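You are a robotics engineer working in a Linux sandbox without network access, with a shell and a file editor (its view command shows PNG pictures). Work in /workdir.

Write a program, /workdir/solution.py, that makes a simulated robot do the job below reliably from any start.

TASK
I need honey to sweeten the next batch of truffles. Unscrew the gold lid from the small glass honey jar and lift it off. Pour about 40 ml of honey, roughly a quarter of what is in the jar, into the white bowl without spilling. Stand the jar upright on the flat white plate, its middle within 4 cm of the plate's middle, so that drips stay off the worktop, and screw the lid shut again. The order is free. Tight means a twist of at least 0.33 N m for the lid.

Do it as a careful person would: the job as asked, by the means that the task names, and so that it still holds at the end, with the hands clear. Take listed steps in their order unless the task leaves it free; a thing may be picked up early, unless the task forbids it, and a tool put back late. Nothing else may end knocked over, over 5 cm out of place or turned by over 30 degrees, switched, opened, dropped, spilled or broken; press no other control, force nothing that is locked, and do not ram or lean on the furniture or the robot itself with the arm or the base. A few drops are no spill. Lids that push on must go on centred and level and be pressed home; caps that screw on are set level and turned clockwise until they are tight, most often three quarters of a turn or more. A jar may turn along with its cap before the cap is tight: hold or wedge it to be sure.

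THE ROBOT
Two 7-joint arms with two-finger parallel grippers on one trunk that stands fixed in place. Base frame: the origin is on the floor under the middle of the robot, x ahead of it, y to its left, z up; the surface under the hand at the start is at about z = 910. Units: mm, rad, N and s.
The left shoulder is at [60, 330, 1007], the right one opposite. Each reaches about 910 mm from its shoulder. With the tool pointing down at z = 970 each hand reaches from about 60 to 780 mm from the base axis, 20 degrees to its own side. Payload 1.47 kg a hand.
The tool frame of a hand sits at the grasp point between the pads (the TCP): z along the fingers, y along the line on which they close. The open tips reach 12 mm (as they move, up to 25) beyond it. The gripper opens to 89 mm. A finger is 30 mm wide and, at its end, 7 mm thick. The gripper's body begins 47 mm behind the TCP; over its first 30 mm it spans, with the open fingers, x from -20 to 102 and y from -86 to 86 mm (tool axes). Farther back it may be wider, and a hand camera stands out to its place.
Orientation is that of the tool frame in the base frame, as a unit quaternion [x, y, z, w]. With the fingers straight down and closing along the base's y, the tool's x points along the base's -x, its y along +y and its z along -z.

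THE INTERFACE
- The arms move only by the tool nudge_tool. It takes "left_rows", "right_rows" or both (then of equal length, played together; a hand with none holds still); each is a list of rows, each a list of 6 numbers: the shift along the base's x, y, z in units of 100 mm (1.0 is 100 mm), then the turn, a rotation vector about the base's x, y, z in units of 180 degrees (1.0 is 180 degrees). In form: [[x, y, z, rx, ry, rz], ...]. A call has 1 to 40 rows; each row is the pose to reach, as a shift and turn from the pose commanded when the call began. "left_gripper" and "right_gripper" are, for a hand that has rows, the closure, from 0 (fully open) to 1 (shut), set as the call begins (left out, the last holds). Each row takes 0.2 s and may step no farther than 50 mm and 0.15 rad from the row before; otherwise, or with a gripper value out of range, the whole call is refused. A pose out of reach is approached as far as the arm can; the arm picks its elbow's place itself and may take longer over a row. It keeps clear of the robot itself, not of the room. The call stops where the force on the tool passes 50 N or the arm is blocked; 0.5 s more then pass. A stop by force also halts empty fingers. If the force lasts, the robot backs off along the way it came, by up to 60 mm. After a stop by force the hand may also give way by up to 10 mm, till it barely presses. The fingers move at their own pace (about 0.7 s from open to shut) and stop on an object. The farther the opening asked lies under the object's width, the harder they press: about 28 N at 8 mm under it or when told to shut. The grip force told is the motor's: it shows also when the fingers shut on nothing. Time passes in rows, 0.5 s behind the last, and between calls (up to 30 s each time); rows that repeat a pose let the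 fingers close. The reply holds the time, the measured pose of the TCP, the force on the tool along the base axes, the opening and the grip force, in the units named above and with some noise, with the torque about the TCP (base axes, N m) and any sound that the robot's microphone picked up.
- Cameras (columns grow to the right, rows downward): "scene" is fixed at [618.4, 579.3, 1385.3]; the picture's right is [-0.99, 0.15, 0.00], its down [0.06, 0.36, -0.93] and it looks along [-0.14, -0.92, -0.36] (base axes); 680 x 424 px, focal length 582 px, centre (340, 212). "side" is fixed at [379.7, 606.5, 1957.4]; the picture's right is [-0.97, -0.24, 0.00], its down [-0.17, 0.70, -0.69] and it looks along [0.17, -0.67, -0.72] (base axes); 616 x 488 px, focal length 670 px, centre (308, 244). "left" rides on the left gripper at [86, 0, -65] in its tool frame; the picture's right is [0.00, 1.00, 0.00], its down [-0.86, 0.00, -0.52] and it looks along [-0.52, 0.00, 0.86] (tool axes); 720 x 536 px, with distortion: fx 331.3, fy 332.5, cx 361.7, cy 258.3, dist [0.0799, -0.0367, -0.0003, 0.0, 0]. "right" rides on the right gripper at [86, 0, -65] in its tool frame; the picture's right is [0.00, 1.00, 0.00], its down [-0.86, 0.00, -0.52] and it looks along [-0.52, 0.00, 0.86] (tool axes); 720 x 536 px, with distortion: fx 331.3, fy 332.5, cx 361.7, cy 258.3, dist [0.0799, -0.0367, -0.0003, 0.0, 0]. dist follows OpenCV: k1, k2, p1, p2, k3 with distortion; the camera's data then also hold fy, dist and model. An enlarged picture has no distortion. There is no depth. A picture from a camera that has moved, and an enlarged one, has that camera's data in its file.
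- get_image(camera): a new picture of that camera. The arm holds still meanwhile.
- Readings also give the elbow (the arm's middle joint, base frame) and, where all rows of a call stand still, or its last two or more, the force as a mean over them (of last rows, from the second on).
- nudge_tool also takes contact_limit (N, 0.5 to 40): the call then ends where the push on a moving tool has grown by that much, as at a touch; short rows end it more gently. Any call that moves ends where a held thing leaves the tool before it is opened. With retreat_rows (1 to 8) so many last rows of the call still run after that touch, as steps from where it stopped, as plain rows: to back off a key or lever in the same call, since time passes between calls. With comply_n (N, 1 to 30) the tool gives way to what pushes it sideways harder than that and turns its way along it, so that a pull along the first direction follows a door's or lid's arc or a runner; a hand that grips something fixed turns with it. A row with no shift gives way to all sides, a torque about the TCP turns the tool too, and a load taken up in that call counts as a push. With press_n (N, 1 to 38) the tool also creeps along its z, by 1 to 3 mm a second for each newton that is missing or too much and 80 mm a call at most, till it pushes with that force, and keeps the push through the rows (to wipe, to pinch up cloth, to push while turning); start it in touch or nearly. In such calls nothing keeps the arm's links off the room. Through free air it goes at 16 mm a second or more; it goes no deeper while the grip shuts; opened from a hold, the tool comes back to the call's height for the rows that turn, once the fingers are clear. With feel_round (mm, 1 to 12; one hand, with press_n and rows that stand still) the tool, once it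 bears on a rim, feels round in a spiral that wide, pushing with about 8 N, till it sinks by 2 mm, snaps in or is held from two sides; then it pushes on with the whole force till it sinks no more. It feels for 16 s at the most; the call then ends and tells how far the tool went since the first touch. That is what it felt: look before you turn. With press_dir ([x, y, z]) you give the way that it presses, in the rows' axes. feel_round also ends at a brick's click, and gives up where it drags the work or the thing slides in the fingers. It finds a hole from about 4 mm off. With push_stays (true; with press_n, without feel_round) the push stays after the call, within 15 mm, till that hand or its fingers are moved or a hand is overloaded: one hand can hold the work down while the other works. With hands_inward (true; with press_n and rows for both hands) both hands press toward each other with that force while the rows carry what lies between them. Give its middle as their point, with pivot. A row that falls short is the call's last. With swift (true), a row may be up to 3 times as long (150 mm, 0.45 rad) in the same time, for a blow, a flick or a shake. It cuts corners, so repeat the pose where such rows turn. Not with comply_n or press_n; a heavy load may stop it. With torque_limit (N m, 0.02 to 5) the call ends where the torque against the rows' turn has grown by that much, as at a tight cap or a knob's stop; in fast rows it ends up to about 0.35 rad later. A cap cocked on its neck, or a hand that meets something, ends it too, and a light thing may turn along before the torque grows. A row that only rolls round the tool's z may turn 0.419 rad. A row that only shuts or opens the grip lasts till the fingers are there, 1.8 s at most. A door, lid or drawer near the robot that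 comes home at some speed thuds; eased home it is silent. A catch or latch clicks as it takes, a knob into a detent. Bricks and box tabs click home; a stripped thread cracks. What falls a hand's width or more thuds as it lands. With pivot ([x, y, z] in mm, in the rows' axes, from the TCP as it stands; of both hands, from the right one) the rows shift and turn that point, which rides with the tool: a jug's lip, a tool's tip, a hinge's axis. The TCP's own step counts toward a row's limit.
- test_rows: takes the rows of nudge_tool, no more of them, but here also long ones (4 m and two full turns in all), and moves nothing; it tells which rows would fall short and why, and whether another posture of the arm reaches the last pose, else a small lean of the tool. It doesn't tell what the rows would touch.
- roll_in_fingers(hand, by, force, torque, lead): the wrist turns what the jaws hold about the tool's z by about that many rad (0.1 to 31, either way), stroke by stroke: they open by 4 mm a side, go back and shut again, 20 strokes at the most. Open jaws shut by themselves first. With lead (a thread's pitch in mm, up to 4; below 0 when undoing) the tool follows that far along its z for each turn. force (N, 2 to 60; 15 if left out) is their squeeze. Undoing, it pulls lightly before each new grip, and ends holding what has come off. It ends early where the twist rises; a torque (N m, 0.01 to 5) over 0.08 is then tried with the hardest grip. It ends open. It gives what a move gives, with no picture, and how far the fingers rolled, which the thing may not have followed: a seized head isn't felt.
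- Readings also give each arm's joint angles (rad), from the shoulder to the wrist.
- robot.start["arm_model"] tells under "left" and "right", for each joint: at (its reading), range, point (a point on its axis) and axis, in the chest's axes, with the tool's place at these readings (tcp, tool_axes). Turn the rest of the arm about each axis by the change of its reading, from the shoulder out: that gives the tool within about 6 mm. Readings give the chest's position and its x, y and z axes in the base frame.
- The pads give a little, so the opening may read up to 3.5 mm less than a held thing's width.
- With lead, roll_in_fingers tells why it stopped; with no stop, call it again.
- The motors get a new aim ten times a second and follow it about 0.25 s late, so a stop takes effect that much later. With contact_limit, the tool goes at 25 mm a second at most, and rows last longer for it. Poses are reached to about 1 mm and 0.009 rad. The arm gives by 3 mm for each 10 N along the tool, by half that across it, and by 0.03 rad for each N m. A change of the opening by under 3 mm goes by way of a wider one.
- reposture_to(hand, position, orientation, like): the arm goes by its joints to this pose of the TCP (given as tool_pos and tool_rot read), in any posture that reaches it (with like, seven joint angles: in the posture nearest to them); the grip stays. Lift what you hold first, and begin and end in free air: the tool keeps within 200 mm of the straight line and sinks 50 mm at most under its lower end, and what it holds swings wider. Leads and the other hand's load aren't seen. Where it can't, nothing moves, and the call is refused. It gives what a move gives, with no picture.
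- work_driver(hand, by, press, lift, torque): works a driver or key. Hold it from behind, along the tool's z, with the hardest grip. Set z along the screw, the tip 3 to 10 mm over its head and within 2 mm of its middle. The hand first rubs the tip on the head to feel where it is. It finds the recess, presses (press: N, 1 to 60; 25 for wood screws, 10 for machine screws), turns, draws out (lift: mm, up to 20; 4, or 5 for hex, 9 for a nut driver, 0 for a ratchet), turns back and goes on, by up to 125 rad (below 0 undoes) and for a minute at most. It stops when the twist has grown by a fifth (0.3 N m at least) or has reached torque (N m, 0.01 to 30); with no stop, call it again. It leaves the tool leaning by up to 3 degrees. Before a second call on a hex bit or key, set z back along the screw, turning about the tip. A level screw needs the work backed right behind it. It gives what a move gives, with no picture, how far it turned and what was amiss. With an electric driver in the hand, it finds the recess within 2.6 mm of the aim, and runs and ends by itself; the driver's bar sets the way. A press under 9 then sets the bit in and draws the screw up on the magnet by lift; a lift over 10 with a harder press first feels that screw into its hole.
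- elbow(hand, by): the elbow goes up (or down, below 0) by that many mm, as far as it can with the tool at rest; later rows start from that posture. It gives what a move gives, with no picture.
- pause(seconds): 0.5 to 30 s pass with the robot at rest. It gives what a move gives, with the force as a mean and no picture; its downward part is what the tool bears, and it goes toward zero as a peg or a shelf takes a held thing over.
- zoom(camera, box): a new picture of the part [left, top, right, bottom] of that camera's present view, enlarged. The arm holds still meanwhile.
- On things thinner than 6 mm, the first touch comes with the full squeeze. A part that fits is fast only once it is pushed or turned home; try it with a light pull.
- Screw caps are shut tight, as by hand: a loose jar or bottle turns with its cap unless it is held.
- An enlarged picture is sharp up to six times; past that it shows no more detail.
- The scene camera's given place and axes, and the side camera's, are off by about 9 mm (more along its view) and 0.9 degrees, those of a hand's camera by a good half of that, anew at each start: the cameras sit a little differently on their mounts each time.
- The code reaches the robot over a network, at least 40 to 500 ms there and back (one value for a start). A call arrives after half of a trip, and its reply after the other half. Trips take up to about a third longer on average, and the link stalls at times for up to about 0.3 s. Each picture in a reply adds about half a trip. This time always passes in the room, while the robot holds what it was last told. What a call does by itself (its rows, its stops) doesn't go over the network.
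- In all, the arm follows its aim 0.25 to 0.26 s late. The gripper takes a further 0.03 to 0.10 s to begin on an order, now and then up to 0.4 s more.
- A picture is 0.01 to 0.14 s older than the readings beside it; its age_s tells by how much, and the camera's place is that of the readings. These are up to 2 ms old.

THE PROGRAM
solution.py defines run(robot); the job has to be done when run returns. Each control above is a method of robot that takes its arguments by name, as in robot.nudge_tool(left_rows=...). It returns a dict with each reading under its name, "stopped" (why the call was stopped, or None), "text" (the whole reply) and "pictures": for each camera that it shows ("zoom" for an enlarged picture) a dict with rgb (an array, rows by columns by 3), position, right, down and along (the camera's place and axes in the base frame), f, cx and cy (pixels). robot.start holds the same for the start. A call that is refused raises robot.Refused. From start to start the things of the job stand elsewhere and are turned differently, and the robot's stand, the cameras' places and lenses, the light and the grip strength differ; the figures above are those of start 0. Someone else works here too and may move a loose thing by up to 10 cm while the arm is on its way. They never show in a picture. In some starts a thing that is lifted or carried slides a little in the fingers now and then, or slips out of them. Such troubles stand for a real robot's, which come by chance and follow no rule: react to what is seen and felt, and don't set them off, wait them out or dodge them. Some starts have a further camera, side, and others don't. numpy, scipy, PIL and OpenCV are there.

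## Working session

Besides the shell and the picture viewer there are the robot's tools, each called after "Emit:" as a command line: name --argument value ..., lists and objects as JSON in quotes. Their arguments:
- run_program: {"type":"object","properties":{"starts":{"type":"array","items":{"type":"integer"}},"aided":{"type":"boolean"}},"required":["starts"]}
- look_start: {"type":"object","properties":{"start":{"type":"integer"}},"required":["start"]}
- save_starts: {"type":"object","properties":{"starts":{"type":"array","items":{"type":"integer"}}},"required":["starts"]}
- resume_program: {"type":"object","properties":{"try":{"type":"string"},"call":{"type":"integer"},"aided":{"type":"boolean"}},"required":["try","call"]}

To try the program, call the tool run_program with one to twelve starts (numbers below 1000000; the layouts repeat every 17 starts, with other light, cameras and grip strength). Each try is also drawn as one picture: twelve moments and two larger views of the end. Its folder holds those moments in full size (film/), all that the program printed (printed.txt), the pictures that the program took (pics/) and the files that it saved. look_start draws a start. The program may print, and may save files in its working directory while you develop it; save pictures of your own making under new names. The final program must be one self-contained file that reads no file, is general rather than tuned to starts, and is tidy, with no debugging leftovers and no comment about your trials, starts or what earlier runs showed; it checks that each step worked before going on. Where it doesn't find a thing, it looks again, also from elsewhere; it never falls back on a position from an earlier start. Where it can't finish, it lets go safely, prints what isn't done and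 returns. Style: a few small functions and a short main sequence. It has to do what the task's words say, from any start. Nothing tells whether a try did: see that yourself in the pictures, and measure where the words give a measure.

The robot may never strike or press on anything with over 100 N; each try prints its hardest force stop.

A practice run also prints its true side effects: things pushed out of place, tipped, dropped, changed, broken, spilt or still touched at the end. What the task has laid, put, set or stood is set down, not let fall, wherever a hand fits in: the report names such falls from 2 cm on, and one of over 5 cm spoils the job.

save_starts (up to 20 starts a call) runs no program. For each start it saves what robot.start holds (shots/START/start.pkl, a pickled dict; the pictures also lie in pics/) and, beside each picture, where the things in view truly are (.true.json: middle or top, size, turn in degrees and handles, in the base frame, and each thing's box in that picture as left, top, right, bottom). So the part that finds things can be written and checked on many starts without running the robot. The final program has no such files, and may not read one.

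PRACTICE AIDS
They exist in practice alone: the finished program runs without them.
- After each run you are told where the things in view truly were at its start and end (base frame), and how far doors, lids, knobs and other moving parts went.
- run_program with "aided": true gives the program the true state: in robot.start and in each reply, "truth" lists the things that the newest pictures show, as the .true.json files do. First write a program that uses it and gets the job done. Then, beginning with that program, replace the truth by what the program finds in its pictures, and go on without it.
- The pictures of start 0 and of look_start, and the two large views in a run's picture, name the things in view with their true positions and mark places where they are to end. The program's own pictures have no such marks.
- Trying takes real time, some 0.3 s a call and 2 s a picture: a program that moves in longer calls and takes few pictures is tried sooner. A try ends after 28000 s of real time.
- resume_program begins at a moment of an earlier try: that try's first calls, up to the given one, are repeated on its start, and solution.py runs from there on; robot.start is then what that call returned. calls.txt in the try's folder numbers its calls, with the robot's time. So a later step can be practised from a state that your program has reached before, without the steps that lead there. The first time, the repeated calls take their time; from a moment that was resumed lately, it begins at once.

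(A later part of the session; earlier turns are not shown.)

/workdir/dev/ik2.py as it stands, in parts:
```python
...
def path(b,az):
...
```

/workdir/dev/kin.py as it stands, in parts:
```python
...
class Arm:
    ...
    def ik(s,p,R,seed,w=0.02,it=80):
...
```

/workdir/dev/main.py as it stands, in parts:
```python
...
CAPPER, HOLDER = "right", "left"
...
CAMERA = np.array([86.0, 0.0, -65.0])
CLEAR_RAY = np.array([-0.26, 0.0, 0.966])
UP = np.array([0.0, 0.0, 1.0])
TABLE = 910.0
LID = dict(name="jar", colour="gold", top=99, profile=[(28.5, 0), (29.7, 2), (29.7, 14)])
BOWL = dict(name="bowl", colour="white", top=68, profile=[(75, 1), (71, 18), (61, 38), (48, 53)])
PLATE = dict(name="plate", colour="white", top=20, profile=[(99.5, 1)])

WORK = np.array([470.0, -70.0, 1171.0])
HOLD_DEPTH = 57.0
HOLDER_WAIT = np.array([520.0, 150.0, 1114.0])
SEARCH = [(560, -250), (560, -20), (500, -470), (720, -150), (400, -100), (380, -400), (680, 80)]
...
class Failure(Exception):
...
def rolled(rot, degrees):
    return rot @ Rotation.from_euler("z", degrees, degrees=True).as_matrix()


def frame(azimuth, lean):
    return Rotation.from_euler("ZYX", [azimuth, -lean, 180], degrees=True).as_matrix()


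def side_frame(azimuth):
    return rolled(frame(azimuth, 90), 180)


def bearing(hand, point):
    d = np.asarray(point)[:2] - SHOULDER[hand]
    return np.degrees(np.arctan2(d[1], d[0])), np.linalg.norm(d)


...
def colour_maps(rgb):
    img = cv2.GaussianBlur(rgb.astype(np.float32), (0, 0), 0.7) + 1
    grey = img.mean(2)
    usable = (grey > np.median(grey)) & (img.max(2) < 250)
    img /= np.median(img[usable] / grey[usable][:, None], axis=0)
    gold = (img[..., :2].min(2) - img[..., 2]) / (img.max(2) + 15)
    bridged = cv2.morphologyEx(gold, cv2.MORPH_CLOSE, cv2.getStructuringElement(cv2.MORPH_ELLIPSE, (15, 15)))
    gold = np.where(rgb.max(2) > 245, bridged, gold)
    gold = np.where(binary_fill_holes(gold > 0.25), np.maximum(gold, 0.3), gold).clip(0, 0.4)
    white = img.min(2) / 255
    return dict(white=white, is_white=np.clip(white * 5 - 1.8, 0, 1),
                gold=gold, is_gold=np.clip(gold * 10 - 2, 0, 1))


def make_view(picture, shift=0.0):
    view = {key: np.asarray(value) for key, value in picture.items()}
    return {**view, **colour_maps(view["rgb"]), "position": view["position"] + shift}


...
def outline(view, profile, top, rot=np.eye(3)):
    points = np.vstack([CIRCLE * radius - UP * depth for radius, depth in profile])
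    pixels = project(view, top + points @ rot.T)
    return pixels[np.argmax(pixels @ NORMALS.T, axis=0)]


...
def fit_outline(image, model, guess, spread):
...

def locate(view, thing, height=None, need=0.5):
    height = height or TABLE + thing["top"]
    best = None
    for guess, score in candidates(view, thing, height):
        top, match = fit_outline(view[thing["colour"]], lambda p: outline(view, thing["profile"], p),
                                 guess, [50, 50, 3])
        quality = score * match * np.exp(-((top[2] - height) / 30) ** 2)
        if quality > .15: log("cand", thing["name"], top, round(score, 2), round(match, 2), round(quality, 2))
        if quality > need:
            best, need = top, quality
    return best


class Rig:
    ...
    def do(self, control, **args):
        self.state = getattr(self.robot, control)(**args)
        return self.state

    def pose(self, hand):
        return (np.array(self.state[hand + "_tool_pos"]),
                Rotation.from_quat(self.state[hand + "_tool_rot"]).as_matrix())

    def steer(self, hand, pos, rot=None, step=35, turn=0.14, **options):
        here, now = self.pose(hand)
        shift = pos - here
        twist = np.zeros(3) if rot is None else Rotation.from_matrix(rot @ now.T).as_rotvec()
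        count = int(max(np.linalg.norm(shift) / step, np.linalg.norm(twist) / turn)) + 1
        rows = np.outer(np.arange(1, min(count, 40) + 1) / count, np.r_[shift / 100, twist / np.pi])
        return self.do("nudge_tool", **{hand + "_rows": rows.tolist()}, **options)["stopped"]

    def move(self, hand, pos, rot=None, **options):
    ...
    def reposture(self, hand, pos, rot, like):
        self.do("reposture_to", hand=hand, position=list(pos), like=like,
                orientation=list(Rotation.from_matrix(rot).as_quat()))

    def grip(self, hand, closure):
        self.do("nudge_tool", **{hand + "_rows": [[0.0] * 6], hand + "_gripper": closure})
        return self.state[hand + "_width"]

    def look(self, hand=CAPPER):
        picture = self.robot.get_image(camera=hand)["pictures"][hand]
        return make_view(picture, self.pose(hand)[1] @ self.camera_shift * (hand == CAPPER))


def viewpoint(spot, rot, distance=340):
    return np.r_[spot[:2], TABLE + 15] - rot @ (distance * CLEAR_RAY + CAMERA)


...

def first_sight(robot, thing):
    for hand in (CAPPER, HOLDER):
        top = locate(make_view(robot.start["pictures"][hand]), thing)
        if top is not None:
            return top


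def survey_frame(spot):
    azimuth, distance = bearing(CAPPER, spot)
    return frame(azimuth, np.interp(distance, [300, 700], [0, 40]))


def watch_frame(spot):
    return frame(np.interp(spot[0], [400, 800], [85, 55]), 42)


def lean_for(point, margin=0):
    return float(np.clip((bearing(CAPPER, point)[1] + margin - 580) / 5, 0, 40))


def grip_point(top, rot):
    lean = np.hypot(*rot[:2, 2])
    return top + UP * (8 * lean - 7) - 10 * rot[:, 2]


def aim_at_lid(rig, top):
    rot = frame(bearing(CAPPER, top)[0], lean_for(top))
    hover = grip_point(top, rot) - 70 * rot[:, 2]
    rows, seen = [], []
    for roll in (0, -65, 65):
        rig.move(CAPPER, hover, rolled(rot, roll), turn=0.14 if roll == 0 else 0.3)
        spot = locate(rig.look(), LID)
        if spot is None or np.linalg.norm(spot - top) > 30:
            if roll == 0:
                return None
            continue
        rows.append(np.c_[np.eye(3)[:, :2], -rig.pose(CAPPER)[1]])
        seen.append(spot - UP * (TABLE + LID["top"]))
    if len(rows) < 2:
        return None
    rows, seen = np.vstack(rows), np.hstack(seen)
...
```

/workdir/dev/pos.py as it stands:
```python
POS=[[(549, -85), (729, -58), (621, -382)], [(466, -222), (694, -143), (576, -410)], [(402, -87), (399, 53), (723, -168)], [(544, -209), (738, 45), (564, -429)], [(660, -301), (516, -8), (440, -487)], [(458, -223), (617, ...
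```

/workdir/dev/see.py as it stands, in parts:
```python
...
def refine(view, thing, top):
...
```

View /workdir/pics/m.png

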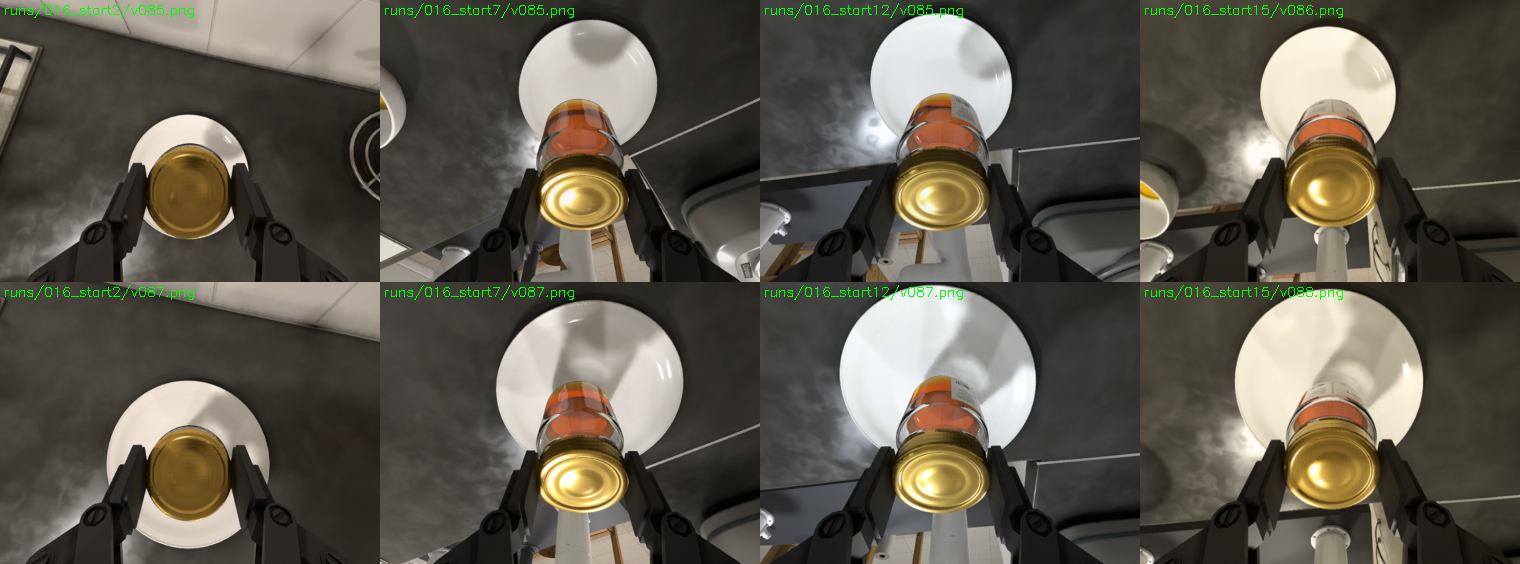

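```bash
cd /workdir; cp dev/main.py dev/main_v1.py; python3 - <<'EOF'
s=open('dev/main.py').read()
s=s.replace('profile=[(75, 1), (71, 18), (61, 38), (48, 53)])','profile=[(75.6, 1), (71.5, 18), (61.5, 38), (48, 53)])').replace('profile=[(99.5, 1)]','profile=[(100.7, 1)]')
s=s.replace('''    gold = (img[..., :2].min(2) - img[..., 2]) / (img.max(2) + 15)
''','''    honey = gold = (img[..., :2].min(2) - img[..., 2]) / (img.max(2) + 15)
''').replace("return dict(white=white,","return dict(honey=honey, white=white,")
i=s.index('def viewpoint'); head=s[:i]
head=head.replace('''    def grip(self, hand, closure):
        self.do("nudge_tool", **{hand + "_rows": [[0.0] * 6], hand + "_gripper": closure})
        return self.state[hand + "_width"]
''','''    def grip(self, hand, closure):
        self.do("nudge_tool", **{hand + "_rows": [[0.0] * 6], hand + "_gripper": closure})

    def holds(self, hand):
        return self.state[hand + "_grasp_force"] > 8 and 48 < self.state[hand + "_width"] < 75
''')
tail='''
def first_sight(robot, thing):
    for hand in (CAPPER, HOLDER):
        top = locate(make_view(robot.start["pictures"][hand]), thing)
        if top is not None:
            return top
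    return None


def look_at(rig, spot, rot):
    rig.steer(CAPPER, np.r_[spot[:2], TABLE + 15] - rot @ (340 * CLEAR_RAY + CAMERA), rot)
    return rig.look()


def find(rig, thing, hint):
    for spot in ([] if hint is None else [hint]) + SEARCH:
        azimuth, distance = bearing(CAPPER, spot)
        top = locate(look_at(rig, spot, frame(azimuth, np.interp(distance, [300, 700], [0, 40]))), thing)
        if top is not None:
            return top
    raise Failure(f"the {thing['name']} was not found")


def lean_for(point, margin=0):
    return float(np.clip((bearing(CAPPER, point)[1] + margin - 580) / 5, 0, 40))


def grip_point(top, rot):
    lean = np.hypot(*rot[:2, 2])
    return top + UP * (8 * lean - 7) - 10 * rot[:, 2]


def aim_at_lid(rig, top, rot):
    hover = grip_point(top, rot) - 70 * rot[:, 2]
    rows, seen = [], []
    for roll in (0, -65, 65):
        rig.move(CAPPER, hover, rolled(rot, roll), turn=0.14 if roll == 0 else 0.3)
        spot = locate(rig.look(), LID)
        if spot is not None and np.linalg.norm(spot - top) < 30:
            rows.append(np.c_[np.eye(3)[:, :2], -rig.pose(CAPPER)[1]])
            seen.append(spot - UP * (TABLE + LID["top"]))
        elif roll == 0:
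            break
    if len(rows) < 2:
        return None
    rows, seen = np.vstack(rows), np.hstack(seen)
    answer = np.linalg.lstsq(rows, seen, rcond=None)[0]
    log("aim", answer, rows @ answer - seen)
    if np.abs(rows @ answer - seen).max() > 4:
        return None
    rig.camera_shift += answer[2:]
    return np.r_[answer[:2], TABLE + LID["top"]]


def grip_lid(rig, top, rot):
    rig.move(CAPPER, grip_point(top, rot) - 50 * rot[:, 2], rot)
    if rig.steer(CAPPER, grip_point(top, rot), rot, step=6, contact_limit=10):
        return False
    seen = refine(rig.look(), LID, top)
    if seen is None or np.linalg.norm(seen - top) > 8:
        return False
    rig.grip(CAPPER, 1)
    return rig.holds(CAPPER)


def pick_jar(rig, hint):
    for _ in range(5):
        hint = find(rig, LID, hint)
        rot = frame(bearing(CAPPER, hint)[0], lean_for(hint))
        top = aim_at_lid(rig, hint, rot)
        if top is not None and grip_lid(rig, top, rot):
            rig.steer(CAPPER, grip_point(top, rot) + 95 * UP, step=20)
            if rig.holds(CAPPER):
                return top
        rig.grip(CAPPER, 0)
        rig.steer(CAPPER, grip_point(hint, rot) - 70 * rot[:, 2])
    raise Failure("the jar could not be picked up")


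def hand_over(rig):
    rot = frame(15, np.degrees(np.arccos(-rig.pose(CAPPER)[1][2, 2])))
    rig.move(CAPPER, grip_point(WORK, rot), rot)
    top = refine(rig.look(), LID, WORK)
    hold = WORK - UP * HOLD_DEPTH
    rig.move(HOLDER, hold - 80 * SIDE[:, 2], SIDE)
    rig.look(HOLDER)
    if rig.steer(HOLDER, hold, SIDE, step=6, contact_limit=8):
        raise Failure("the holding hand met something on its way to the jar")
    rig.grip(HOLDER, 1)
    if not rig.holds(HOLDER):
        raise Failure("the holding hand missed the jar")


def regrip_lid(rig, lean):
    rig.grip(CAPPER, 0.12)
    rot, top = frame(15, lean), rig.pose(HOLDER)[0] + UP * HOLD_DEPTH
    seen = refine(rig.look(), LID, top)
    rig.move(CAPPER, grip_point(top, rot), rot)


def open_jar(rig):
    regrip_lid(rig, 0)
    rig.look(HOLDER)
    for _ in range(3):
        rig.do("roll_in_fingers", hand=CAPPER, by=-9, force=28, torque=2, lead=-3)
        if "come off" in (rig.state["stopped"] or "") and rig.holds(CAPPER):
            rig.move(CAPPER, rig.pose(CAPPER)[0] + 40 * UP, step=15)
            refine(rig.look(), LID, rig.pose(CAPPER)[0] - 4 * UP)
            rig.move(HOLDER, HOLDER_WAIT, SIDE)
            return
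    raise Failure("the lid did not come off")


def pour_azimuth(bowl):
    azimuth, distance = bearing(HOLDER, bowl)
    return azimuth - np.interp(distance, [350, 600, 880], [55, 40, 27])


def pour_pose(bowl, tilt):
    rot = rolled(side_frame(pour_azimuth(bowl)), -tilt)
    pos = bowl - rot @ [-54, 25, 0]
    pos[2] = np.interp(tilt, [0, 30, 60], [1114, 1105, 1080])
    return pos, rot


def puddle_radius(view, bowl):
    (x, y, radius), match = fit_outline(
        view["honey"], lambda p: outline(view, [(p[2], 0)], np.r_[p[:2], TABLE + 14]),
        np.r_[bowl[:2], 36], [10, 10, 20])
    log("puddle", np.round([x - bowl[0], y - bowl[1]], 1), round(radius, 2), round(match, 2))
    return radius if match > 0.45 and np.hypot(x - bowl[0], y - bowl[1]) < 10 else 0.0


def stays(view, thing, top):
    seen = refine(view, thing, top)
    return seen is not None and np.linalg.norm((seen - top)[:2]) < 10


def reach_over_bowl(rig, bowl):
    for _ in range(5):
        if bowl is None:
            bowl = find(rig, BOWL, None)
        view = look_at(rig, bowl, frame(np.clip(pour_azimuth(bowl) + 145, 65, 85), 42))
        hint, bowl = bowl, locate(view, BOWL)
        if bowl is None or np.linalg.norm(bowl - hint) > 30:
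            continue
        for tilt in (0, 30, 55):
            rig.move(HOLDER, *pour_pose(bowl, tilt), step=25, turn=0.1)
            if tilt == 0: rig.look(HOLDER)
        if stays(rig.look(), BOWL, bowl):
            return bowl
        level_jar(rig, bowl)
    raise Failure("the jar could not be brought over the bowl")


def level_jar(rig, bowl):
    rig.move(HOLDER, *pour_pose(bowl, 45), turn=0.1)
    rig.do("pause", seconds=1)
    rig.move(HOLDER, *pour_pose(bowl, 0), turn=0.12)
    rig.move(HOLDER, HOLDER_WAIT, SIDE)


def pour(rig, hint):
    bowl = reach_over_bowl(rig, hint)
    for tilt, wait in POUR_STEPS:
        rig.steer(HOLDER, *pour_pose(bowl, tilt), turn=0.05)
        rig.do("pause", seconds=wait)
        log('tilt', np.degrees(np.arccos(-rig.pose(HOLDER)[1][2, 0])))
        view = rig.look()
        if not stays(view, BOWL, bowl) or puddle_radius(view, bowl) > FULL_RADIUS:
            break
    level_jar(rig, bowl)
    print("puddle", puddle_radius(rig.look(), bowl))
    rig.look(HOLDER)
    return bowl


def close_jar(rig):
    rot = frame(15, 0)
    rig.move(CAPPER, grip_point(WORK, rot) + 45 * UP, rot)
    lid = refine(rig.look(), LID, rig.pose(CAPPER)[0] - 4 * UP)
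    rig.move(HOLDER, WORK - UP * HOLD_DEPTH, SIDE, step=25)
    rig.look(HOLDER)
    seat = grip_point(rig.pose(HOLDER)[0] + UP * HOLD_DEPTH, rot)
    rig.move(CAPPER, seat + 18 * UP, rot, step=10)
    rig.steer(CAPPER, seat - 4 * UP, rot, step=3, contact_limit=4)
    print('touched', rig.pose(CAPPER)[0] - rig.pose(HOLDER)[0])
    if rig.pose(CAPPER)[0][2] - rig.pose(HOLDER)[0][2] > 67:
        rig.do("nudge_tool", right_rows=[[0.0] * 6] * 3, press_n=8, feel_round=5)
        print('felt', rig.pose(CAPPER)[0] - rig.pose(HOLDER)[0])
    rig.look()
    for _ in range(3):
        rig.do("roll_in_fingers", hand=CAPPER, by=12, force=28, torque=0.6, lead=3)
        print('done up', rig.state['stopped'], rig.state['fingers rolled'], rig.pose(CAPPER)[0] - rig.pose(HOLDER)[0])
        if rig.state["stopped"]:
            return
    raise Failure("the lid did not get tight")


def take_back(rig, lean):
    regrip_lid(rig, lean)
    rig.grip(CAPPER, 1)
    if not rig.holds(CAPPER):
        raise Failure("the lid was missed")
    rig.grip(HOLDER, 0)
    rig.move(HOLDER, rig.pose(HOLDER)[0] - 80 * SIDE[:, 2], SIDE)
    rig.move(HOLDER, HOLDER_WAIT + 60 * UP, SIDE)


def place_jar(rig, hint):
    plate = find(rig, PLATE, hint)
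    rot = frame(15, 0)
    rig.move(CAPPER, grip_point(WORK, rot) + 45 * UP, rot)
    rig.move(HOLDER, WORK - UP * HOLD_DEPTH, SIDE, step=25)
    lean = lean_for(plate, 100)
    take_back(rig, lean)
    for height in (1150, 1110, 1035):
        rot = frame(bearing(CAPPER, plate)[0], lean)
        rig.move(CAPPER, grip_point(np.r_[plate[:2], height], rot), rot, step=35 if height > 1100 else 20)
        seen = locate(rig.look(), PLATE, need=0.25)
        if seen is not None: plate = seen
    rig.steer(CAPPER, grip_point(np.r_[plate[:2], 1005], rot), rot, step=3, contact_limit=4)
    rig.grip(CAPPER, 0)
    rig.move(CAPPER, rig.pose(CAPPER)[0] - 70 * rot[:, 2])
    view = rig.look()
    print(locate(view, PLATE), locate(view, LID, 1015))


def run(robot):
    rig = Rig(robot)
    lid, bowl, plate = (first_sight(robot, thing) for thing in (LID, BOWL, PLATE))
    rig.reposture(HOLDER, HOLDER_WAIT + 60 * UP, SIDE, [0.3, -0.1, -0.4, 2.3, 1.6, 1.4, 0.9])
    rig.reposture(CAPPER, np.array([430.0, -260, 1170]), frame(10, 25), [0.1, -0.5, 0.1, 2.1, 0, 1.2, 0])
    pick_jar(rig, lid)
    hand_over(rig)
    open_jar(rig)
    pour(rig, bowl)
    close_jar(rig)
    rig.move(CAPPER, rig.pose(CAPPER)[0] + 50 * UP)
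    rig.move(HOLDER, HOLDER_WAIT, SIDE)
    place_jar(rig, plate)


SIDE = side_frame(-75)
POUR_STEPS = [(66, 2.5), (68, 2.5), (70, 2.5), (72, 2.5), (73, 1.5), (74, 1.5), (75, 1.5), (76, 1.5), (77, 1.5)]
FULL_RADIUS = 37.5


def log(*a):
    pass
'''
head=head.replace('''def locate(view''','''def refine(view, thing, guess):
    top, match = fit_outline(view[thing["colour"]], lambda p: outline(view, thing["profile"], p), guess, [50, 50, 3])
    log("refine", thing["name"], top, top - guess, round(match, 2))
    return top if match > 0.4 else None


def locate(view''')
open('dev/main.py','w').write(head+tail.lstrip('\n'))
EOF
cat > dev/x3.py <<'EOF'

_pour = pour
def pour(rig, hint):
    global FULL_RADIUS
    jar = [t for t in rig.robot.start['truth'] if t['name'] == 'honey jar'][0]['centre']
    mode = {544: 0, 660: 35.5, 458: 37.5, 532: 39.5}[int(round(jar[0]))]
    print('mode', mode)
    if mode:
        FULL_RADIUS = mode
        _pour(rig, hint)
    rig.move(CAPPER, np.array([450., -330, 1250]), frame(10, 20))
    spot = np.array([760., 60, 978]) if jar[0] != 544 else np.array([520., -20, 978])
    rig.move(HOLDER, *pour_pose(spot, 0)); rig.move(HOLDER, *pour_pose(spot, 55))
    rig.steer(HOLDER, *pour_pose(spot, 85), turn=.06); rig.do('pause', seconds=2)
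    rig.steer(HOLDER, *pour_pose(spot, 110), turn=.06); rig.do('pause', seconds=6)
    rig.look(HOLDER)
    level_jar(rig, spot)
    rig.look(HOLDER)
EOF
cat dev/main.py dev/dbg.py dev/x3.py > solution.py; python3 -c "
import ast;ast.parse(open('solution.py').read())"; python3 -m pyflakes solution.py 2>&1 | head
cat > dev/ik4.py <<'EOF'
import sys; sys.path.insert(0,'dev')
from kin import *
from pos import POS
import main as M
np.set_printoptions(precision=1,suppress=True,linewidth=200)
A=Arm('right')
for b in [p[1] for p in POS]+[(340,120),(330,-20),(400,150),(830,-120),(790,130),(690,-390),(820,-30),(600,-420)]:
    u=np.clip(M.pour_azimuth(np.array(b))+145,65,85)
    R=M.frame(u,42); p=np.r_[b,925]-R@(340*M.CLEAR_RAY+M.CAMERA)
    q,e=A.ik(p,R,[0.5,-.3,0,1.6,0,1.6,0],it=200); print(b,round(M.pour_azimuth(np.array(b))),round(u),p,'X' if e>1e-3 else q)
print(A.lim)
EOF
python3 dev/ik4.py
```

```text
python3.13: No module named pyflakes
(729, -58) -62 83 [ 707.5 -231.2 1122.4] [ 0.1  0.7 -0.5  0.9  1.   1.7 -1.6]
(694, -143) -68 77 [ 655.2 -313.1 1122.4] [ 0.3  0.5 -0.8  1.3  1.   1.7 -1.8]
(399, 53) -89 65 [ 325.3 -105.1 1122.4] [ 0.8 -1.  -0.2  2.6  0.3  0.9 -0.6]
(738, 45) -57 85 [ 722.8 -128.8 1122.4] [ 0.2  0.8 -0.3  0.7  1.   1.6 -1.4]
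(516, -8) -78 67 [ 446.4 -168.  1122.4] [ 0.7 -0.6 -0.5  2.3  0.3  0.9 -1. ]
(617, -114) -73 72 [ 562.1 -279.6 1122.4] [ 0.7 -0.1 -0.9  1.8  0.7  1.3 -1.6]
(552, 23) -73 72 [ 497.6 -142.8 1122.4] [ 0.8 -0.4 -0.5  2.1  0.5  1.  -1.2]
(626, -335) -77 68 [ 560.9 -496.9 1122.4] [ 0.2  0.5 -1.2  1.4  1.1  1.9 -2. ]
(669, -22) -65 80 [ 638.  -193.7 1122.4] [ 0.4  0.3 -0.6  1.4  0.9  1.5 -1.6]
(524, -163) -83 65 [ 450.3 -321.1 1122.4] [ 0.7 -0.7 -0.8  2.2  0.2  1.1 -1.2]
(480, -29) -83 65 [ 406.3 -187.1 1122.4] [ 0.7 -0.8 -0.4  2.5  0.3  0.9 -0.9]
(594, -33) -72 73 [ 542.7 -199.8 1122.4] [ 0.7 -0.2 -0.7  2.   0.6  1.1 -1.4]
(754, -77) -61 84 [ 736.1 -250.6 1122.4] X
(486, 33) -80 65 [ 413.  -125.5 1122.4] [ 0.8 -0.7 -0.4  2.4  0.3  0.8 -0.9]
(578, -52) -74 71 [ 520.1 -216.6 1122.4] [ 0.8 -0.3 -0.7  2.1  0.5  1.1 -1.4]
(477, -50) -84 65 [ 403.3 -208.1 1122.4] [ 0.7 -0.8 -0.5  2.5  0.2  1.  -1. ]
(682, -45) -65 80 [ 651.  -216.7 1122.4] [ 0.4  0.4 -0.6  1.4  0.9  1.5 -1.7]
(340, 120) -92 65 [ 266.3  -38.1 1122.4] [ 0.8 -1.   0.   2.6  0.3  0.8 -0.4]
(330, -20) -102 65 [ 256.3 -178.1 1122.4] [ 0.7 -1.4 -0.2  2.7  0.2  1.2 -0.6]
(400, 150) -81 65 [ 326.3   -8.1 1122.4] [ 0.8 -0.7 -0.   2.5  0.3  0.7 -0.5]
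(830, -120) -57 85 [ 814.8 -293.8 1122.4] X
(790, 130) -48 85 [ 774.8  -43.8 1122.4] X
(690, -390) -76 69 [ 628.  -553.1 1122.4] [-0.3  0.8 -0.9  0.7  1.3  2.1 -1.8]
(820, -30) -54 85 [ 804.8 -203.8 1122.4] X
(600, -420) -81 65 [ 526.3 -578.1 1122.4] [ 1.5 -0.6 -1.9  1.4  0.2  1.6 -1.6]
[[-3.1  3.1]
 [-2.   2.1]
 [-3.1  3.1]
 [-0.1  3.2]
 [-3.1  3.1]
 [-1.7  3.1]
 [-3.1  3.1]]
```

```bash
cd /workdir; cat > dev/ik4.py <<'EOF'
import sys; sys.path.insert(0,'dev')
from kin import *
from pos import POS
import main as M
np.set_printoptions(precision=1,suppress=True,linewidth=200)
A=Arm('right')
for b in [(729,-58),(738,45),(754,-77),(830,-120),(790,130),(690,-390),(820,-30),(800,-200),(700,-300)]:
  s=f'{b} d{M.bearing("right",b)[1]:.0f} az{M.bearing("right",b)[0]:.0f} need {M.pour_azimuth(np.array(b))+140:.0f}:'
  for lean in (42,48):
    best=None
    for u in range(30,95,5):
        R=M.frame(u,lean); p=np.r_[b,925]-R@(340*M.CLEAR_RAY+M.CAMERA)
        q,e=A.ik(p,R,[0.5,-.3,0,1.6,0,1.6,0],it=200)
        if e<1e-3 and q[3]>.6: best=u
    s+=f' {best}'
  print(s)
EOF
python3 dev/ik4.py
```

```text
(729, -58) d722 az22 need 78: 85 85
(738, 45) d775 az29 need 83: 85 85
(754, -77) d739 az20 need 79: 80 80
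(830, -120) d798 az15 need 83: 65 70
(790, 130) d863 az32 need 92: 70 75
(690, -390) d633 az-5 need 64: 70 70
(820, -30) d817 az22 need 86: 70 75
(800, -200) d751 az10 need 77: 65 70
(700, -300) d641 az3 need 68: 75 75
```

```bash
cd /workdir; sed -i 's/frame(np.clip(pour_azimuth(bowl) + 145, 65, 85), 42)/frame(72, 42)/' dev/main.py; cat dev/main.py dev/dbg.py dev/x3.py > solution.py
cat > dev/undef.py <<'EOF'
import ast,builtins,sys
t=ast.parse(open(sys.argv[1]).read())
defs=set(dir(builtins))
for n in ast.walk(t):
    if isinstance(n,(ast.FunctionDef,ast.ClassDef)): defs.add(n.name)
    if isinstance(n,ast.arg): defs.add(n.arg)
    if isinstance(n,ast.Name) and isinstance(n.ctx,ast.Store): defs.add(n.id)
    if isinstance(n,ast.alias): defs.add((n.asname or n.name).split('.')[0])
    if isinstance(n,ast.ExceptHandler) and n.name: defs.add(n.name)
used={n.id for n in ast.walk(t) if isinstance(n,ast.Name) and isinstance(n.ctx,ast.Load)}|{n.attr for n in ast.walk(t) if isinstance(n,ast.Attribute)}
print('undefined',{n.id for n in ast.walk(t) if isinstance(n,ast.Name) and n.id not in defs})
print('unused',defs-set(dir(builtins))-used)
EOF
python3 dev/undef.py solution.py
```

```text
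undefined set()
unused {'run', '_', '__getattr__'}
```

Emit:
run_program --starts '[20,21,22,23]' --aided true

```text
start 20: the program ran to its end; ended at 175 s after 74 calls; force stops 0; side effects: spilled 129 ml or g; something was spilt; picture: runs/017_start20/film.png
truly, at the start (base frame, mm): honey jar middle [544.0, -209.0, 958.0], turned 44.0 degrees; cereal bowl middle [738.0, 45.0, 944.0], turned -6.0 degrees; side plate top [564.0, -429.0, 916.0], turned 6.0 degrees; lid middle [544.0, -209.0, 1002.0], turned 44.0 degrees; food processor dial middle [148.0, -529.0, 981.0], turned to 0.0 degrees (shut 0.0, open 60.0); spark button middle [485.0, 299.0, 920.0], slid to -0.0 (shut 0.0, open 3.0); small burner cap middle [615.0, 294.0, 938.0], turned -90.0 degrees; front right hob knob middle [487.0, 363.0, 927.0], turned to 0.0 degrees (shut 0.0, open 160.0)
truly, at the end (base frame, mm): honey jar middle [566.0, -429.0, 964.0], turned 10.0 degrees; cereal bowl middle [738.0, 45.0, 944.0], turned -6.0 degrees; side plate top [564.0, -429.0, 916.0], turned 6.0 degrees; lid middle [566.0, -429.0, 1009.0], turned -82.0 degrees; side plate middle [564.0, -429.0, 920.0], turned 6.0 degrees; small burner cap middle [615.0, 294.0, 938.0], turned -90.0 degrees; spark button middle [485.0, 299.0, 920.0], slid to -0.0 (shut 0.0, open 3.0); front right hob knob middle [487.0, 363.0, 927.0], turned to 0.0 degrees (shut 0.0, open 160.0); bunch of spotted bananas middle [873.0, -489.0, 1072.0], turned -108.0 degrees; pan support middle [715.0, 302.0, 934.0], turned -90.0 degrees; wire banana stand middle [884.0, -503.0, 1070.0], turned -108.0 degrees; back right hob knob middle [487.0, 419.0, 927.0], turned to 0.0 degrees (shut 0.0, open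 160.0); large burner cap middle [815.0, 294.0, 938.0], turned -90.0 degrees; orange middle [780.0, 419.0, 1007.0], turned 30.0 degrees; back left hob knob middle [487.0, 475.0, 927.0], turned to 0.0 degrees (shut 0.0, open 160.0); orange middle [738.0, 477.0, 1004.0], turned -44.0 degrees
truly, parts that move: food processor dial turns from 0 (shut) to 60 (open) degrees: 0 at the start, 0 to 0 on the way, 0 at the end; spark button slides from 0 (shut) to 3 (open) mm: -0 at the start, -0 to -0 on the way, -0 at the end; front right hob knob turns from 0 (shut) to 160 (open) degrees: 0 at the start, 0 to 0 on the way, 0 at the end; back right hob knob turns from 0 (shut) to 160 (open) degrees: 0 at the start, 0 to 0 on the way, 0 at the end; back left hob knob turns from 0 (shut) to 160 (open) degrees: 0 at the start, 0 to 0 on the way, 0 at the end; oven timer dial turns from 0 (shut) to 270 (open) degrees: 0 at the start, 0 to 0 on the way, 0 at the end; front left hob knob turns from 0 (shut) to 160 (open) degrees: 0 at the start, 0 to 0 on the way, 0 at the end
mode 0
touched [ 0.   0.2 70.8]
felt [ 0.2  1.6 63.6]
done up the twist at the wrist rose to the torque asked for 4.555 [ 0.8  3.  62.1]
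[ 565.2 -428.9  930.7] None

start 21: the program ran to its end; ended at 251 s after 99 calls; force stops 0; side effects: spilled 93 ml or g; something was spilt; picture: runs/017_start21/film.png
truly, at the start (base frame, mm): honey jar middle [660.0, -301.0, 958.0], turned -33.0 degrees; cereal bowl middle [516.0, -8.0, 944.0], turned 164.0 degrees; side plate top [440.0, -487.0, 916.0], turned -90.0 degrees; spark button middle [385.0, 299.0, 920.0], slid to -0.0 (shut 0.0, open 3.0); side plate middle [440.0, -487.0, 920.0], turned -90.0 degrees; small burner cap middle [515.0, 294.0, 938.0], turned -90.0 degrees; food processor dial middle [48.0, -529.0, 981.0], turned to 0.0 degrees (shut 0.0, open 60.0); lid middle [660.0, -301.0, 1002.0], turned -33.0 degrees
truly, at the end (base frame, mm): honey jar middle [443.0, -489.0, 964.0], turned -69.0 degrees; cereal bowl middle [516.0, -8.0, 944.0], turned 164.0 degrees; side plate top [440.0, -487.0, 916.0], turned -90.0 degrees; lid middle [443.0, -489.0, 1009.0], turned -149.0 degrees; side plate middle [440.0, -487.0, 920.0], turned -90.0 degrees; small burner cap middle [515.0, 294.0, 938.0], turned -90.0 degrees; pan support middle [615.0, 302.0, 934.0], turned -90.0 degrees; spark button middle [385.0, 299.0, 920.0], slid to -0.0 (shut 0.0, open 3.0); bunch of spotted bananas middle [773.0, -489.0, 1072.0], turned -108.0 degrees; large burner cap middle [715.0, 294.0, 938.0], turned -90.0 degrees; front right hob knob middle [387.0, 363.0, 927.0], turned to 0.0 degrees (shut 0.0, open 160.0); wire banana stand middle [784.0, -503.0, 1070.0], turned -108.0 degrees; food processor dial middle [48.0, -529.0, 981.0], turned to 0.0 degrees (shut 0.0, open 60.0); hazelnut jar clip middle [536.0, -906.0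, 1103.0], turned to 0.0 degrees (shut 0.0, open 100.0); raisin jar lid middle [664.0, -872.0, 1102.0], turned to -0.0 degrees (shut 0.0, open 150.0); drive spindle middle [48.0, -694.0, 1077.0], turned to -0.0 degrees (shut 0.0, open 360.0)
truly, parts that move: spark button slides from 0 (shut) to 3 (open) mm: -0 at the start, -0 to -0 on the way, -0 at the end; food processor dial turns from 0 (shut) to 60 (open) degrees: 0 at the start, 0 to 0 on the way, 0 at the end; front right hob knob turns from 0 (shut) to 160 (open) degrees: 0 at the start, 0 to 0 on the way, 0 at the end; drive spindle turns from 0 (shut) to 360 (open) degrees: -0 at the start, -0 to -0 on the way, -0 at the end; hazelnut jar clip turns from 0 (shut) to 100 (open) degrees: 0 at the start, 0 to 0 on the way, 0 at the end; raisin jar lid turns from 0 (shut) to 150 (open) degrees: -0 at the start, -0 to -0 on the way, -0 at the end
mode 35.5
puddle 35.78632723920028
touched [-1.1  1.  68.5]
felt [-1.1  0.9 61.5]
done up the twist at the wrist rose to the torque asked for 4.555 [-0.3  1.7 60.3]
[ 442.1 -488.3  929.9] [ 443.  -488.7 1012.8]

start 22: the program ran to its end; ended at 220 s after 114 calls; force stops 0; side effects: spilled 85 ml or g; something was spilt; picture: runs/017_start22/film.png
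truly, at the start (base frame, mm): honey jar middle [458.0, -223.0, 958.0], turned 81.0 degrees; cereal bowl middle [617.0, -114.0, 944.0], turned 112.0 degrees; side plate top [540.0, -480.0, 916.0], turned -90.0 degrees; lid middle [458.0, -223.0, 1002.0], turned 81.0 degrees; food processor dial middle [148.0, -529.0, 981.0], turned to 0.0 degrees (shut 0.0, open 60.0); drive spindle middle [148.0, -694.0, 1077.0], turned to -0.0 degrees (shut 0.0, open 360.0); side plate middle [540.0, -480.0, 920.0], turned -90.0 degrees; food processor base middle [148.0, -666.0, 982.0], turned 180.0 degrees; spark button middle [485.0, 299.0, 920.0], slid to -0.0 (shut 0.0, open 3.0)
truly, at the end (base frame, mm): honey jar middle [541.0, -481.0, 964.0], turned 49.0 degrees; cereal bowl middle [617.0, -114.0, 944.0], turned 112.0 degrees; side plate top [540.0, -480.0, 916.0], turned -90.0 degrees; lid middle [541.0, -481.0, 1009.0], turned -41.0 degrees; side plate middle [540.0, -480.0, 920.0], turned -90.0 degrees; small burner cap middle [615.0, 294.0, 938.0], turned -90.0 degrees; spark button middle [485.0, 299.0, 920.0], slid to -0.0 (shut 0.0, open 3.0); front right hob knob middle [487.0, 363.0, 927.0], turned to 0.0 degrees (shut 0.0, open 160.0); pan support middle [715.0, 302.0, 934.0], turned -90.0 degrees; bunch of spotted bananas middle [873.0, -489.0, 1072.0], turned -108.0 degrees; back right hob knob middle [487.0, 419.0, 927.0], turned to 0.0 degrees (shut 0.0, open 160.0); wire banana stand middle [884.0, -503.0, 1070.0], turned -108.0 degrees; food processor dial middle [148.0, -529.0, 981.0], turned to 0.0 degrees (shut 0.0, open 60.0); large burner cap middle [815.0, 294.0, 938.0], turned -90.0 degrees; orange middle [780.0, 418.0, 1007.0], turned 30.0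 degrees; back left hob knob middle [487.0, 475.0, 927.0], turned to 0.0 degrees (shut 0.0, open 160.0)
truly, parts that move: food processor dial turns from 0 (shut) to 60 (open) degrees: 0 at the start, 0 to 0 on the way, 0 at the end; drive spindle turns from 0 (shut) to 360 (open) degrees: -0 at the start, -0 to -0 on the way, -0 at the end; spark button slides from 0 (shut) to 3 (open) mm: -0 at the start, -0 to -0 on the way, -0 at the end; front right hob knob turns from 0 (shut) to 160 (open) degrees: 0 at the start, 0 to 0 on the way, 0 at the end; back right hob knob turns from 0 (shut) to 160 (open) degrees: 0 at the start, 0 to 0 on the way, 0 at the end; back left hob knob turns from 0 (shut) to 160 (open) degrees: 0 at the start, 0 to 0 on the way, 0 at the end; oven timer dial turns from 0 (shut) to 270 (open) degrees: 0 at the start, 0 to 0 on the way, 0 at the end; front left hob knob turns from 0 (shut) to 160 (open) degrees: 0 at the start, 0 to 0 on the way, 0 at the end
mode 37.5
puddle 35.76890213161031
touched [ 0.1  0.3 63.7]
done up the twist at the wrist rose to the torque asked for 4.538 [ 0.   0.8 61.5]
[ 540.2 -481.   930.8] [ 539.1 -480.6 1012.2]

start 23: the program ran to its end; ended at 235 s after 119 calls; force stops 0; side effects: spilled 100 ml or g; something was spilt; picture: runs/017_start23/film.png
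truly, at the start (base frame, mm): honey jar middle [532.0, -170.0, 958.0], turned 70.0 degrees; cereal bowl middle [552.0, 23.0, 944.0], turned 134.0 degrees; side plate top [612.0, -373.0, 916.0], turned 135.0 degrees; lid middle [532.0, -170.0, 1002.0], turned 70.0 degrees; spark button middle [485.0, 299.0, 920.0], slid to -0.0 (shut 0.0, open 3.0)
truly, at the end (base frame, mm): honey jar middle [611.0, -387.0, 964.0], turned 39.0 degrees; cereal bowl middle [552.0, 23.0, 944.0], turned 134.0 degrees; side plate top [612.0, -373.0, 916.0], turned 135.0 degrees; lid middle [611.0, -387.0, 1009.0], turned 171.0 degrees; side plate middle [612.0, -373.0, 920.0], turned 135.0 degrees; small burner cap middle [615.0, 294.0, 938.0], turned -90.0 degrees; spark button middle [485.0, 299.0, 920.0], slid to -0.0 (shut 0.0, open 3.0); bunch of spotted bananas middle [873.0, -489.0, 1072.0], turned -108.0 degrees; front right hob knob middle [487.0, 363.0, 927.0], turned to 0.0 degrees (shut 0.0, open 160.0); pan support middle [715.0, 302.0, 934.0], turned -90.0 degrees; wire banana stand middle [884.0, -503.0, 1070.0], turned -108.0 degrees; back right hob knob middle [487.0, 419.0, 927.0], turned to 0.0 degrees (shut 0.0, open 160.0); large burner cap middle [815.0, 294.0, 938.0], turned -90.0 degrees; orange middle [780.0, 419.0, 1007.0], turned 30.0 degrees; back left hob knob middle [487.0, 475.0, 927.0], turned to 0.0 degrees (shut 0.0, open 160.0); wire masher middle [925.0, -378.0, 1328.0], turned -90.0 degrees
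truly, parts that move: spark button slides from 0 (shut) to 3 (open) mm: -0 at the start, -0 to -0 on the way, -0 at the end; front right hob knob turns from 0 (shut) to 160 (open) degrees: 0 at the start, 0 to 0 on the way, 0 at the end; back right hob knob turns from 0 (shut) to 160 (open) degrees: 0 at the start, 0 to 0 on the way, 0 at the end; back left hob knob turns from 0 (shut) to 160 (open) degrees: 0 at the start, 0 to 0 on the way, 0 at the end; food processor dial turns from 0 (shut) to 60 (open) degrees: 0 at the start, 0 to 0 on the way, 0 at the end; oven timer dial turns from 0 (shut) to 270 (open) degrees: 0 at the start, 0 to 0 on the way, 0 at the end; front left hob knob turns from 0 (shut) to 160 (open) degrees: 0 at the start, 0 to 0 on the way, 0 at the end
mode 39.5
puddle 38.61287369472697
touched [-0.4 -1.2 76.1]
felt [-0.4  1.4 70.5]
done up the twist at the wrist rose to the torque asked for 6.789 [-1.4  8.2 64.4]
[ 612.8 -375.   930. ] [ 609.4 -389.1 1007.4]
```

```bash
cd /workdir; for s in 20 21 22 23; do echo == $s; grep -E '# (tilt|puddle|refine|aim)' runs/017_start$s/log.txt | grep -v 'refine bowl' | cut -c1-110 | sed 's/   # //' | tr '\n' '|'; echo; done; grep get_image runs/017_start23/log.txt | cut -c1-200 | sed 's/tNone get_image//; s/cereal bowl[^;]*;//; s/.camera.: //'
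```

```text
== 20
aim [ 544.7 -208.6    2.2   -0.7    7.5] [-0. -0. -0.  0.  0.  0.]|refine jar [ 544.8 -208.7 1009. ] [ 0.1 -0.1 -0. ] 0.56|refine jar [ 468.6  -68.9 1172.1] [-1.4  1.1  1.1] 0.71|refine jar [ 469.2  -67.9 1171.5] [ 0.3  2.  -0.3] 0.62|refine jar [ 469.1  -69.6 1219.9] [ 1.4 -0.1  0.2] 0.86|refine jar [ 468.6  -71.1 1214.7] [-0.2 -0.1 -0.6] 0.75|refine jar [ 469.1  -64.3 1173.4] [-0.2  4.6  0.4] 0.75|
== 21
aim [ 660.6 -301.3    4.3   -7.6   -6.1] [ 0.1 -0.   0.1 -0.  -0.  -0.4 -0.   0.   0.3]|refine jar [ 659.9 -301.5 1009.1] [-0.8 -0.2  0.1] 0.69|refine jar [ 467.4  -70.2 1169. ] [-2.6 -0.2 -2. ] 0.78|refine jar [ 470.8  -70.4 1168.2] [-0.6  0.3 -3. ] 0.6|refine jar [ 472.7  -71.5 1217.2] [ 1.1 -1.  -2.1] 0.9|tilt 65.89413027645192|puddle [0. 0.] 36.0 0.0|tilt 68.00583794455301|puddle [0. 0.] 36.0 0.0|tilt 70.1789449379422|puddle [-1.  1.] 31.69 0.92|tilt 71.7736082125095|puddle [0.3 0.1] 35.75 1.0|puddle [ 0.5 -0.1] 35.79 1.0|refine jar [ 471.4  -72.  1213.6] [-0.2 -0.7 -2.4] 0.79|refine jar [ 471.4  -66.9 1167.8] [ 0.4  2.8 -4. ] 0.69|
== 22
aim [ 457.6 -223.8    0.3    3.7   -6.4] [-0.   0.   0.9  0.  -0.  -0.9]|refine jar [ 457.4 -223.7 1009.9] [-0.2  0.1  0.9] 0.67|refine jar [ 473.1  -68.7 1172.3] [3.1 1.3 1.3] 0.79|refine jar [ 473.   -69.3 1171.1] [-0.2  0.4  1.8] 0.72|refine jar [ 472.   -69.6 1220.5] [-0.2 -1.7  2.3] 0.79|tilt 66.27485185121813|puddle [0. 0.] 36.0 0.0|tilt 67.72615220513546|puddle [ 4.2 -2.5] 17.68 0.96|tilt 69.98471726240454|puddle [ 3.9 -2.9] 29.24 1.0|tilt 72.2032743288414|puddle [ 0.8 -2. ] 34.94 1.0|tilt 72.67066501045647|puddle [ 0.6 -1.7] 35.8 1.0|tilt 74.23256777488814|puddle [ 0.6 -1.8] 35.8 1.0|tilt 75.03922797102584|puddle [ 0.6 -1.8] 35.79 1.0|tilt 76.06148302774929|puddle [ 0.6 -1.8] 35.79 1.0|tilt 76.84302794084|puddle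 [ 0.6 -1.8] 35.8 1.0|puddle [ 1. -2.] 35.77 1.0|refine jar [ 469.3  -70.6 1218.2] [ 0.1 -0.6  1.3] 0.72|refine jar [ 470.9  -68.6 1170.8] [ 0.2 -0.3  2.2] 0.76|
== 23
aim [ 532.1 -171.     2.5   -4.5   -9.5] [-0. -0. -0.  0.  0.  0.]|refine jar [ 531.5 -170.9 1008.8] [-0.5  0.1 -0.2] 0.64|refine jar [ 469.1  -70.4 1171.4] [-0.9 -0.4  0.4] 0.76|refine jar [ 468.3  -69.8 1170.2] [-1.6  1.8  0.4] 0.71|refine jar [ 470.1  -69.7 1219.2] [ 0.2 -0.8 -1. ] 0.93|tilt 65.95900276198297|puddle [0. 0.] 36.0 0.0|tilt 67.97298218474715|puddle [4.9 2. ] 19.7 1.0|tilt 70.32401135651723|puddle [2.6 1.5] 30.51 0.89|tilt 71.77299144763988|puddle [ 0.3 -0.8] 35.03 1.0|tilt 72.93708018547373|puddle [1.7 0.5] 37.12 0.92|tilt 74.19229929223431|puddle [1.2 0.3] 38.65 1.0|tilt 75.0813710869672|puddle [1.2 0.3] 38.65 1.0|tilt 75.94448936833822|puddle [1.2 0.3] 38.63 1.0|tilt 76.99969719371373|puddle [1.2 0.3] 38.63 1.0|puddle [1.2 0.3] 38.61 1.0|refine jar [ 468.7  -68.1 1215. ] [-0.6 -0.8  0.6] 0.62|refine jar [ 467.3  -62.2 1166.5] [-3.3  6.9 -3.9] 0.68|
[4]  {'right'} honey jar [532.0, -170.0, 958.0] tilt 0 yaw 70.0;  lid [532.0, -170.0, 1002.0] tilt 0 yaw 70.0;
[6]  {'right'} honey jar [532.0, -170.0, 958.0] tilt 0 yaw 70.0;  lid [532.0, -170.0, 1002.0] tilt 0 yaw 70.0;
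[8]  {'right'} honey jar [532.0, -170.0, 958.0] tilt 0 yaw 70.0;  lid [532.0, -170.0, 1002.0] tilt 0 yaw 70.0;
[10]  {'right'} honey jar [532.0, -170.0, 958.0] tilt 0 yaw 70.0;  lid [532.0, -170.0, 1002.0] tilt 0 yaw 70.0;
[13]  {'right'} honey jar [532.0, -170.0, 958.0] tilt 0 yaw 70.0;  lid [532.0, -170.0, 1002.0] tilt 0 yaw 70.0;
[18]  {'right'} honey jar [470.0, -69.0, 1121.0] tilt 0 yaw 66.0;  lid [470.0, -69.0, 1166.0] tilt 0 yaw 66.0;
[20]  {'left'} honey jar [470.0, -69.0, 1121.0] tilt 0 yaw 66.0;  lid [470.0, -70.0, 1166.0] tilt 0 yaw 66.0;
[24]  {'right'} honey jar [469.0, -69.0, 1120.0] tilt 0 yaw 63.0;  lid [469.0, -69.0, 1164.0] tilt 0 yaw 63.0;
[26]  {'left'} honey jar [469.0, -69.0, 1120.0] tilt 0 yaw 63.0;  lid [469.0, -69.0, 1164.0] tilt 0 yaw 63.0;
[29]  {'right'} honey jar [470.0, -69.0, 1121.0] tilt 1 yaw 63.0;  lid [470.0, -69.0, 1213.0] tilt 0 yaw 52.0;
[32]  {'right'} honey jar [520.0, 154.0, 1123.0] tilt 1 yaw 63.0;  lid [498.0, -139.0, 1113.0] tilt 42 yaw -52.0;
[34]  {'left'} honey jar [527.0, 16.0, 1119.0] tilt 1 yaw 65.0;  lid [498.0, -139.0, 1113.0] tilt 42 yaw -52.0;
[37]  {'right'} honey jar [502.0, 10.0, 1088.0] tilt 55 yaw 80.0;  lid [498.0, -138.0, 1113.0] tilt 42 yaw -52.0;
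[40]  {'right'} honey jar [502.0, 11.0, 1083.0] tilt 66 yaw 88.0;  lid [498.0, -138.0, 1113.0] tilt 42 yaw -52.0;
[43]  {'right'} honey jar [503.0, 11.0, 1083.0] tilt 68 yaw 89.0;  lid [498.0, -138.0, 1113.0] tilt 42 yaw -52.0;
[46]  {'right'} honey jar [502.0, 12.0, 1082.0] tilt 70 yaw 91.0;  lid [498.0, -138.0, 1113.0] tilt 42 yaw -52.0;
[49]  {'right'} honey jar [504.0, 11.0, 1082.0] tilt 72 yaw 92.0;  lid [498.0, -138.0, 1113.0] tilt 42 yaw -52.0;
[52]  {'right'} honey jar [503.0, 11.0, 1082.0] tilt 73 yaw 92.0;  lid [498.0, -138.0, 1113.0] tilt 42 yaw -52.0;
[55]  {'right'} honey jar [503.0, 11.0, 1082.0] tilt 74 yaw 94.0;  lid [498.0, -138.0, 1113.0] tilt 42 yaw -52.0;
[58]  {'right'} honey jar [503.0, 12.0, 1082.0] tilt 75 yaw 95.0;  lid [498.0, -138.0, 1113.0] tilt 42 yaw -52.0;
[61]  {'right'} honey jar [504.0, 11.0, 1082.0] tilt 76 yaw 95.0;  lid [498.0, -138.0, 1113.0] tilt 42 yaw -52.0;
[64]  {'right'} honey jar [504.0, 10.0, 1081.0] tilt 77 yaw 96.0;  lid [498.0, -138.0, 1113.0] tilt 42 yaw -52.0;
[69]  {'right'} honey jar [518.0, 152.0, 1120.0] tilt 1 yaw 63.0;  lid [498.0, -138.0, 1113.0] tilt 42 yaw -52.0;
[70]  {'left'} honey jar [518.0, 152.0, 1120.0] tilt 1 yaw 63.0;  lid [498.0, -138.0, 1113.0] tilt 42 yaw -52.0;
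[79]  {'left'} honey jar [728.0, 41.0, 1078.0] tilt 110 yaw 144.0;  lid [454.0, -329.0, 1240.0] tilt 20 yaw -120.0;
[85]  {'left'} honey jar [519.0, 150.0, 1122.0] tilt 0 yaw 63.0;  lid [454.0, -329.0, 1240.0] tilt 20 yaw -120.0;
[87]  {'right'} honey jar [519.0, 151.0, 1122.0] tilt 0 yaw 63.0;  lid [470.0, -67.0, 1209.0] tilt 2 yaw -116.0;
[89]  {'left'} honey jar [469.0, -70.0, 1122.0] tilt 1 yaw 63.0;  lid [470.0, -67.0, 1208.0] tilt 2 yaw -116.0;
[93]  {'right'} honey jar [471.0, -67.0, 1116.0] tilt 9 yaw 60.0;  lid [471.0, -68.0, 1172.0] tilt 2 yaw -120.0;
[98]  {'right'} honey jar [518.0, 152.0, 1118.0] tilt 5 yaw 60.0;  lid [518.0, 156.0, 1163.0] tilt 5 yaw -168.0;
[104]  {'right'} honey jar [470.0, -65.0, 1117.0] tilt 7 yaw 60.0;  lid [468.0, -61.0, 1161.0] tilt 7 yaw -168.0;
[111]  {'right'} honey jar [616.0, -377.0, 1090.0] tilt 6 yaw 39.0;  lid [616.0, -373.0, 1134.0] tilt 6 yaw 171.0;
[113]  {'right'} honey jar [614.0, -381.0, 1051.0] tilt 6 yaw 39.0;  lid [614.0, -376.0, 1095.0] tilt 6 yaw 171.0;
[115]  {'right'} honey jar [615.0, -381.0, 976.0] tilt 6 yaw 39.0;  lid [615.0, -376.0, 1020.0] tilt 6 yaw 171.0;
[119]  {'right'} honey jar [611.0, -387.0, 964.0] tilt 0 yaw 39.0;  lid [611.0, -387.0, 1009.0] tilt 0 yaw 171.0;
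```

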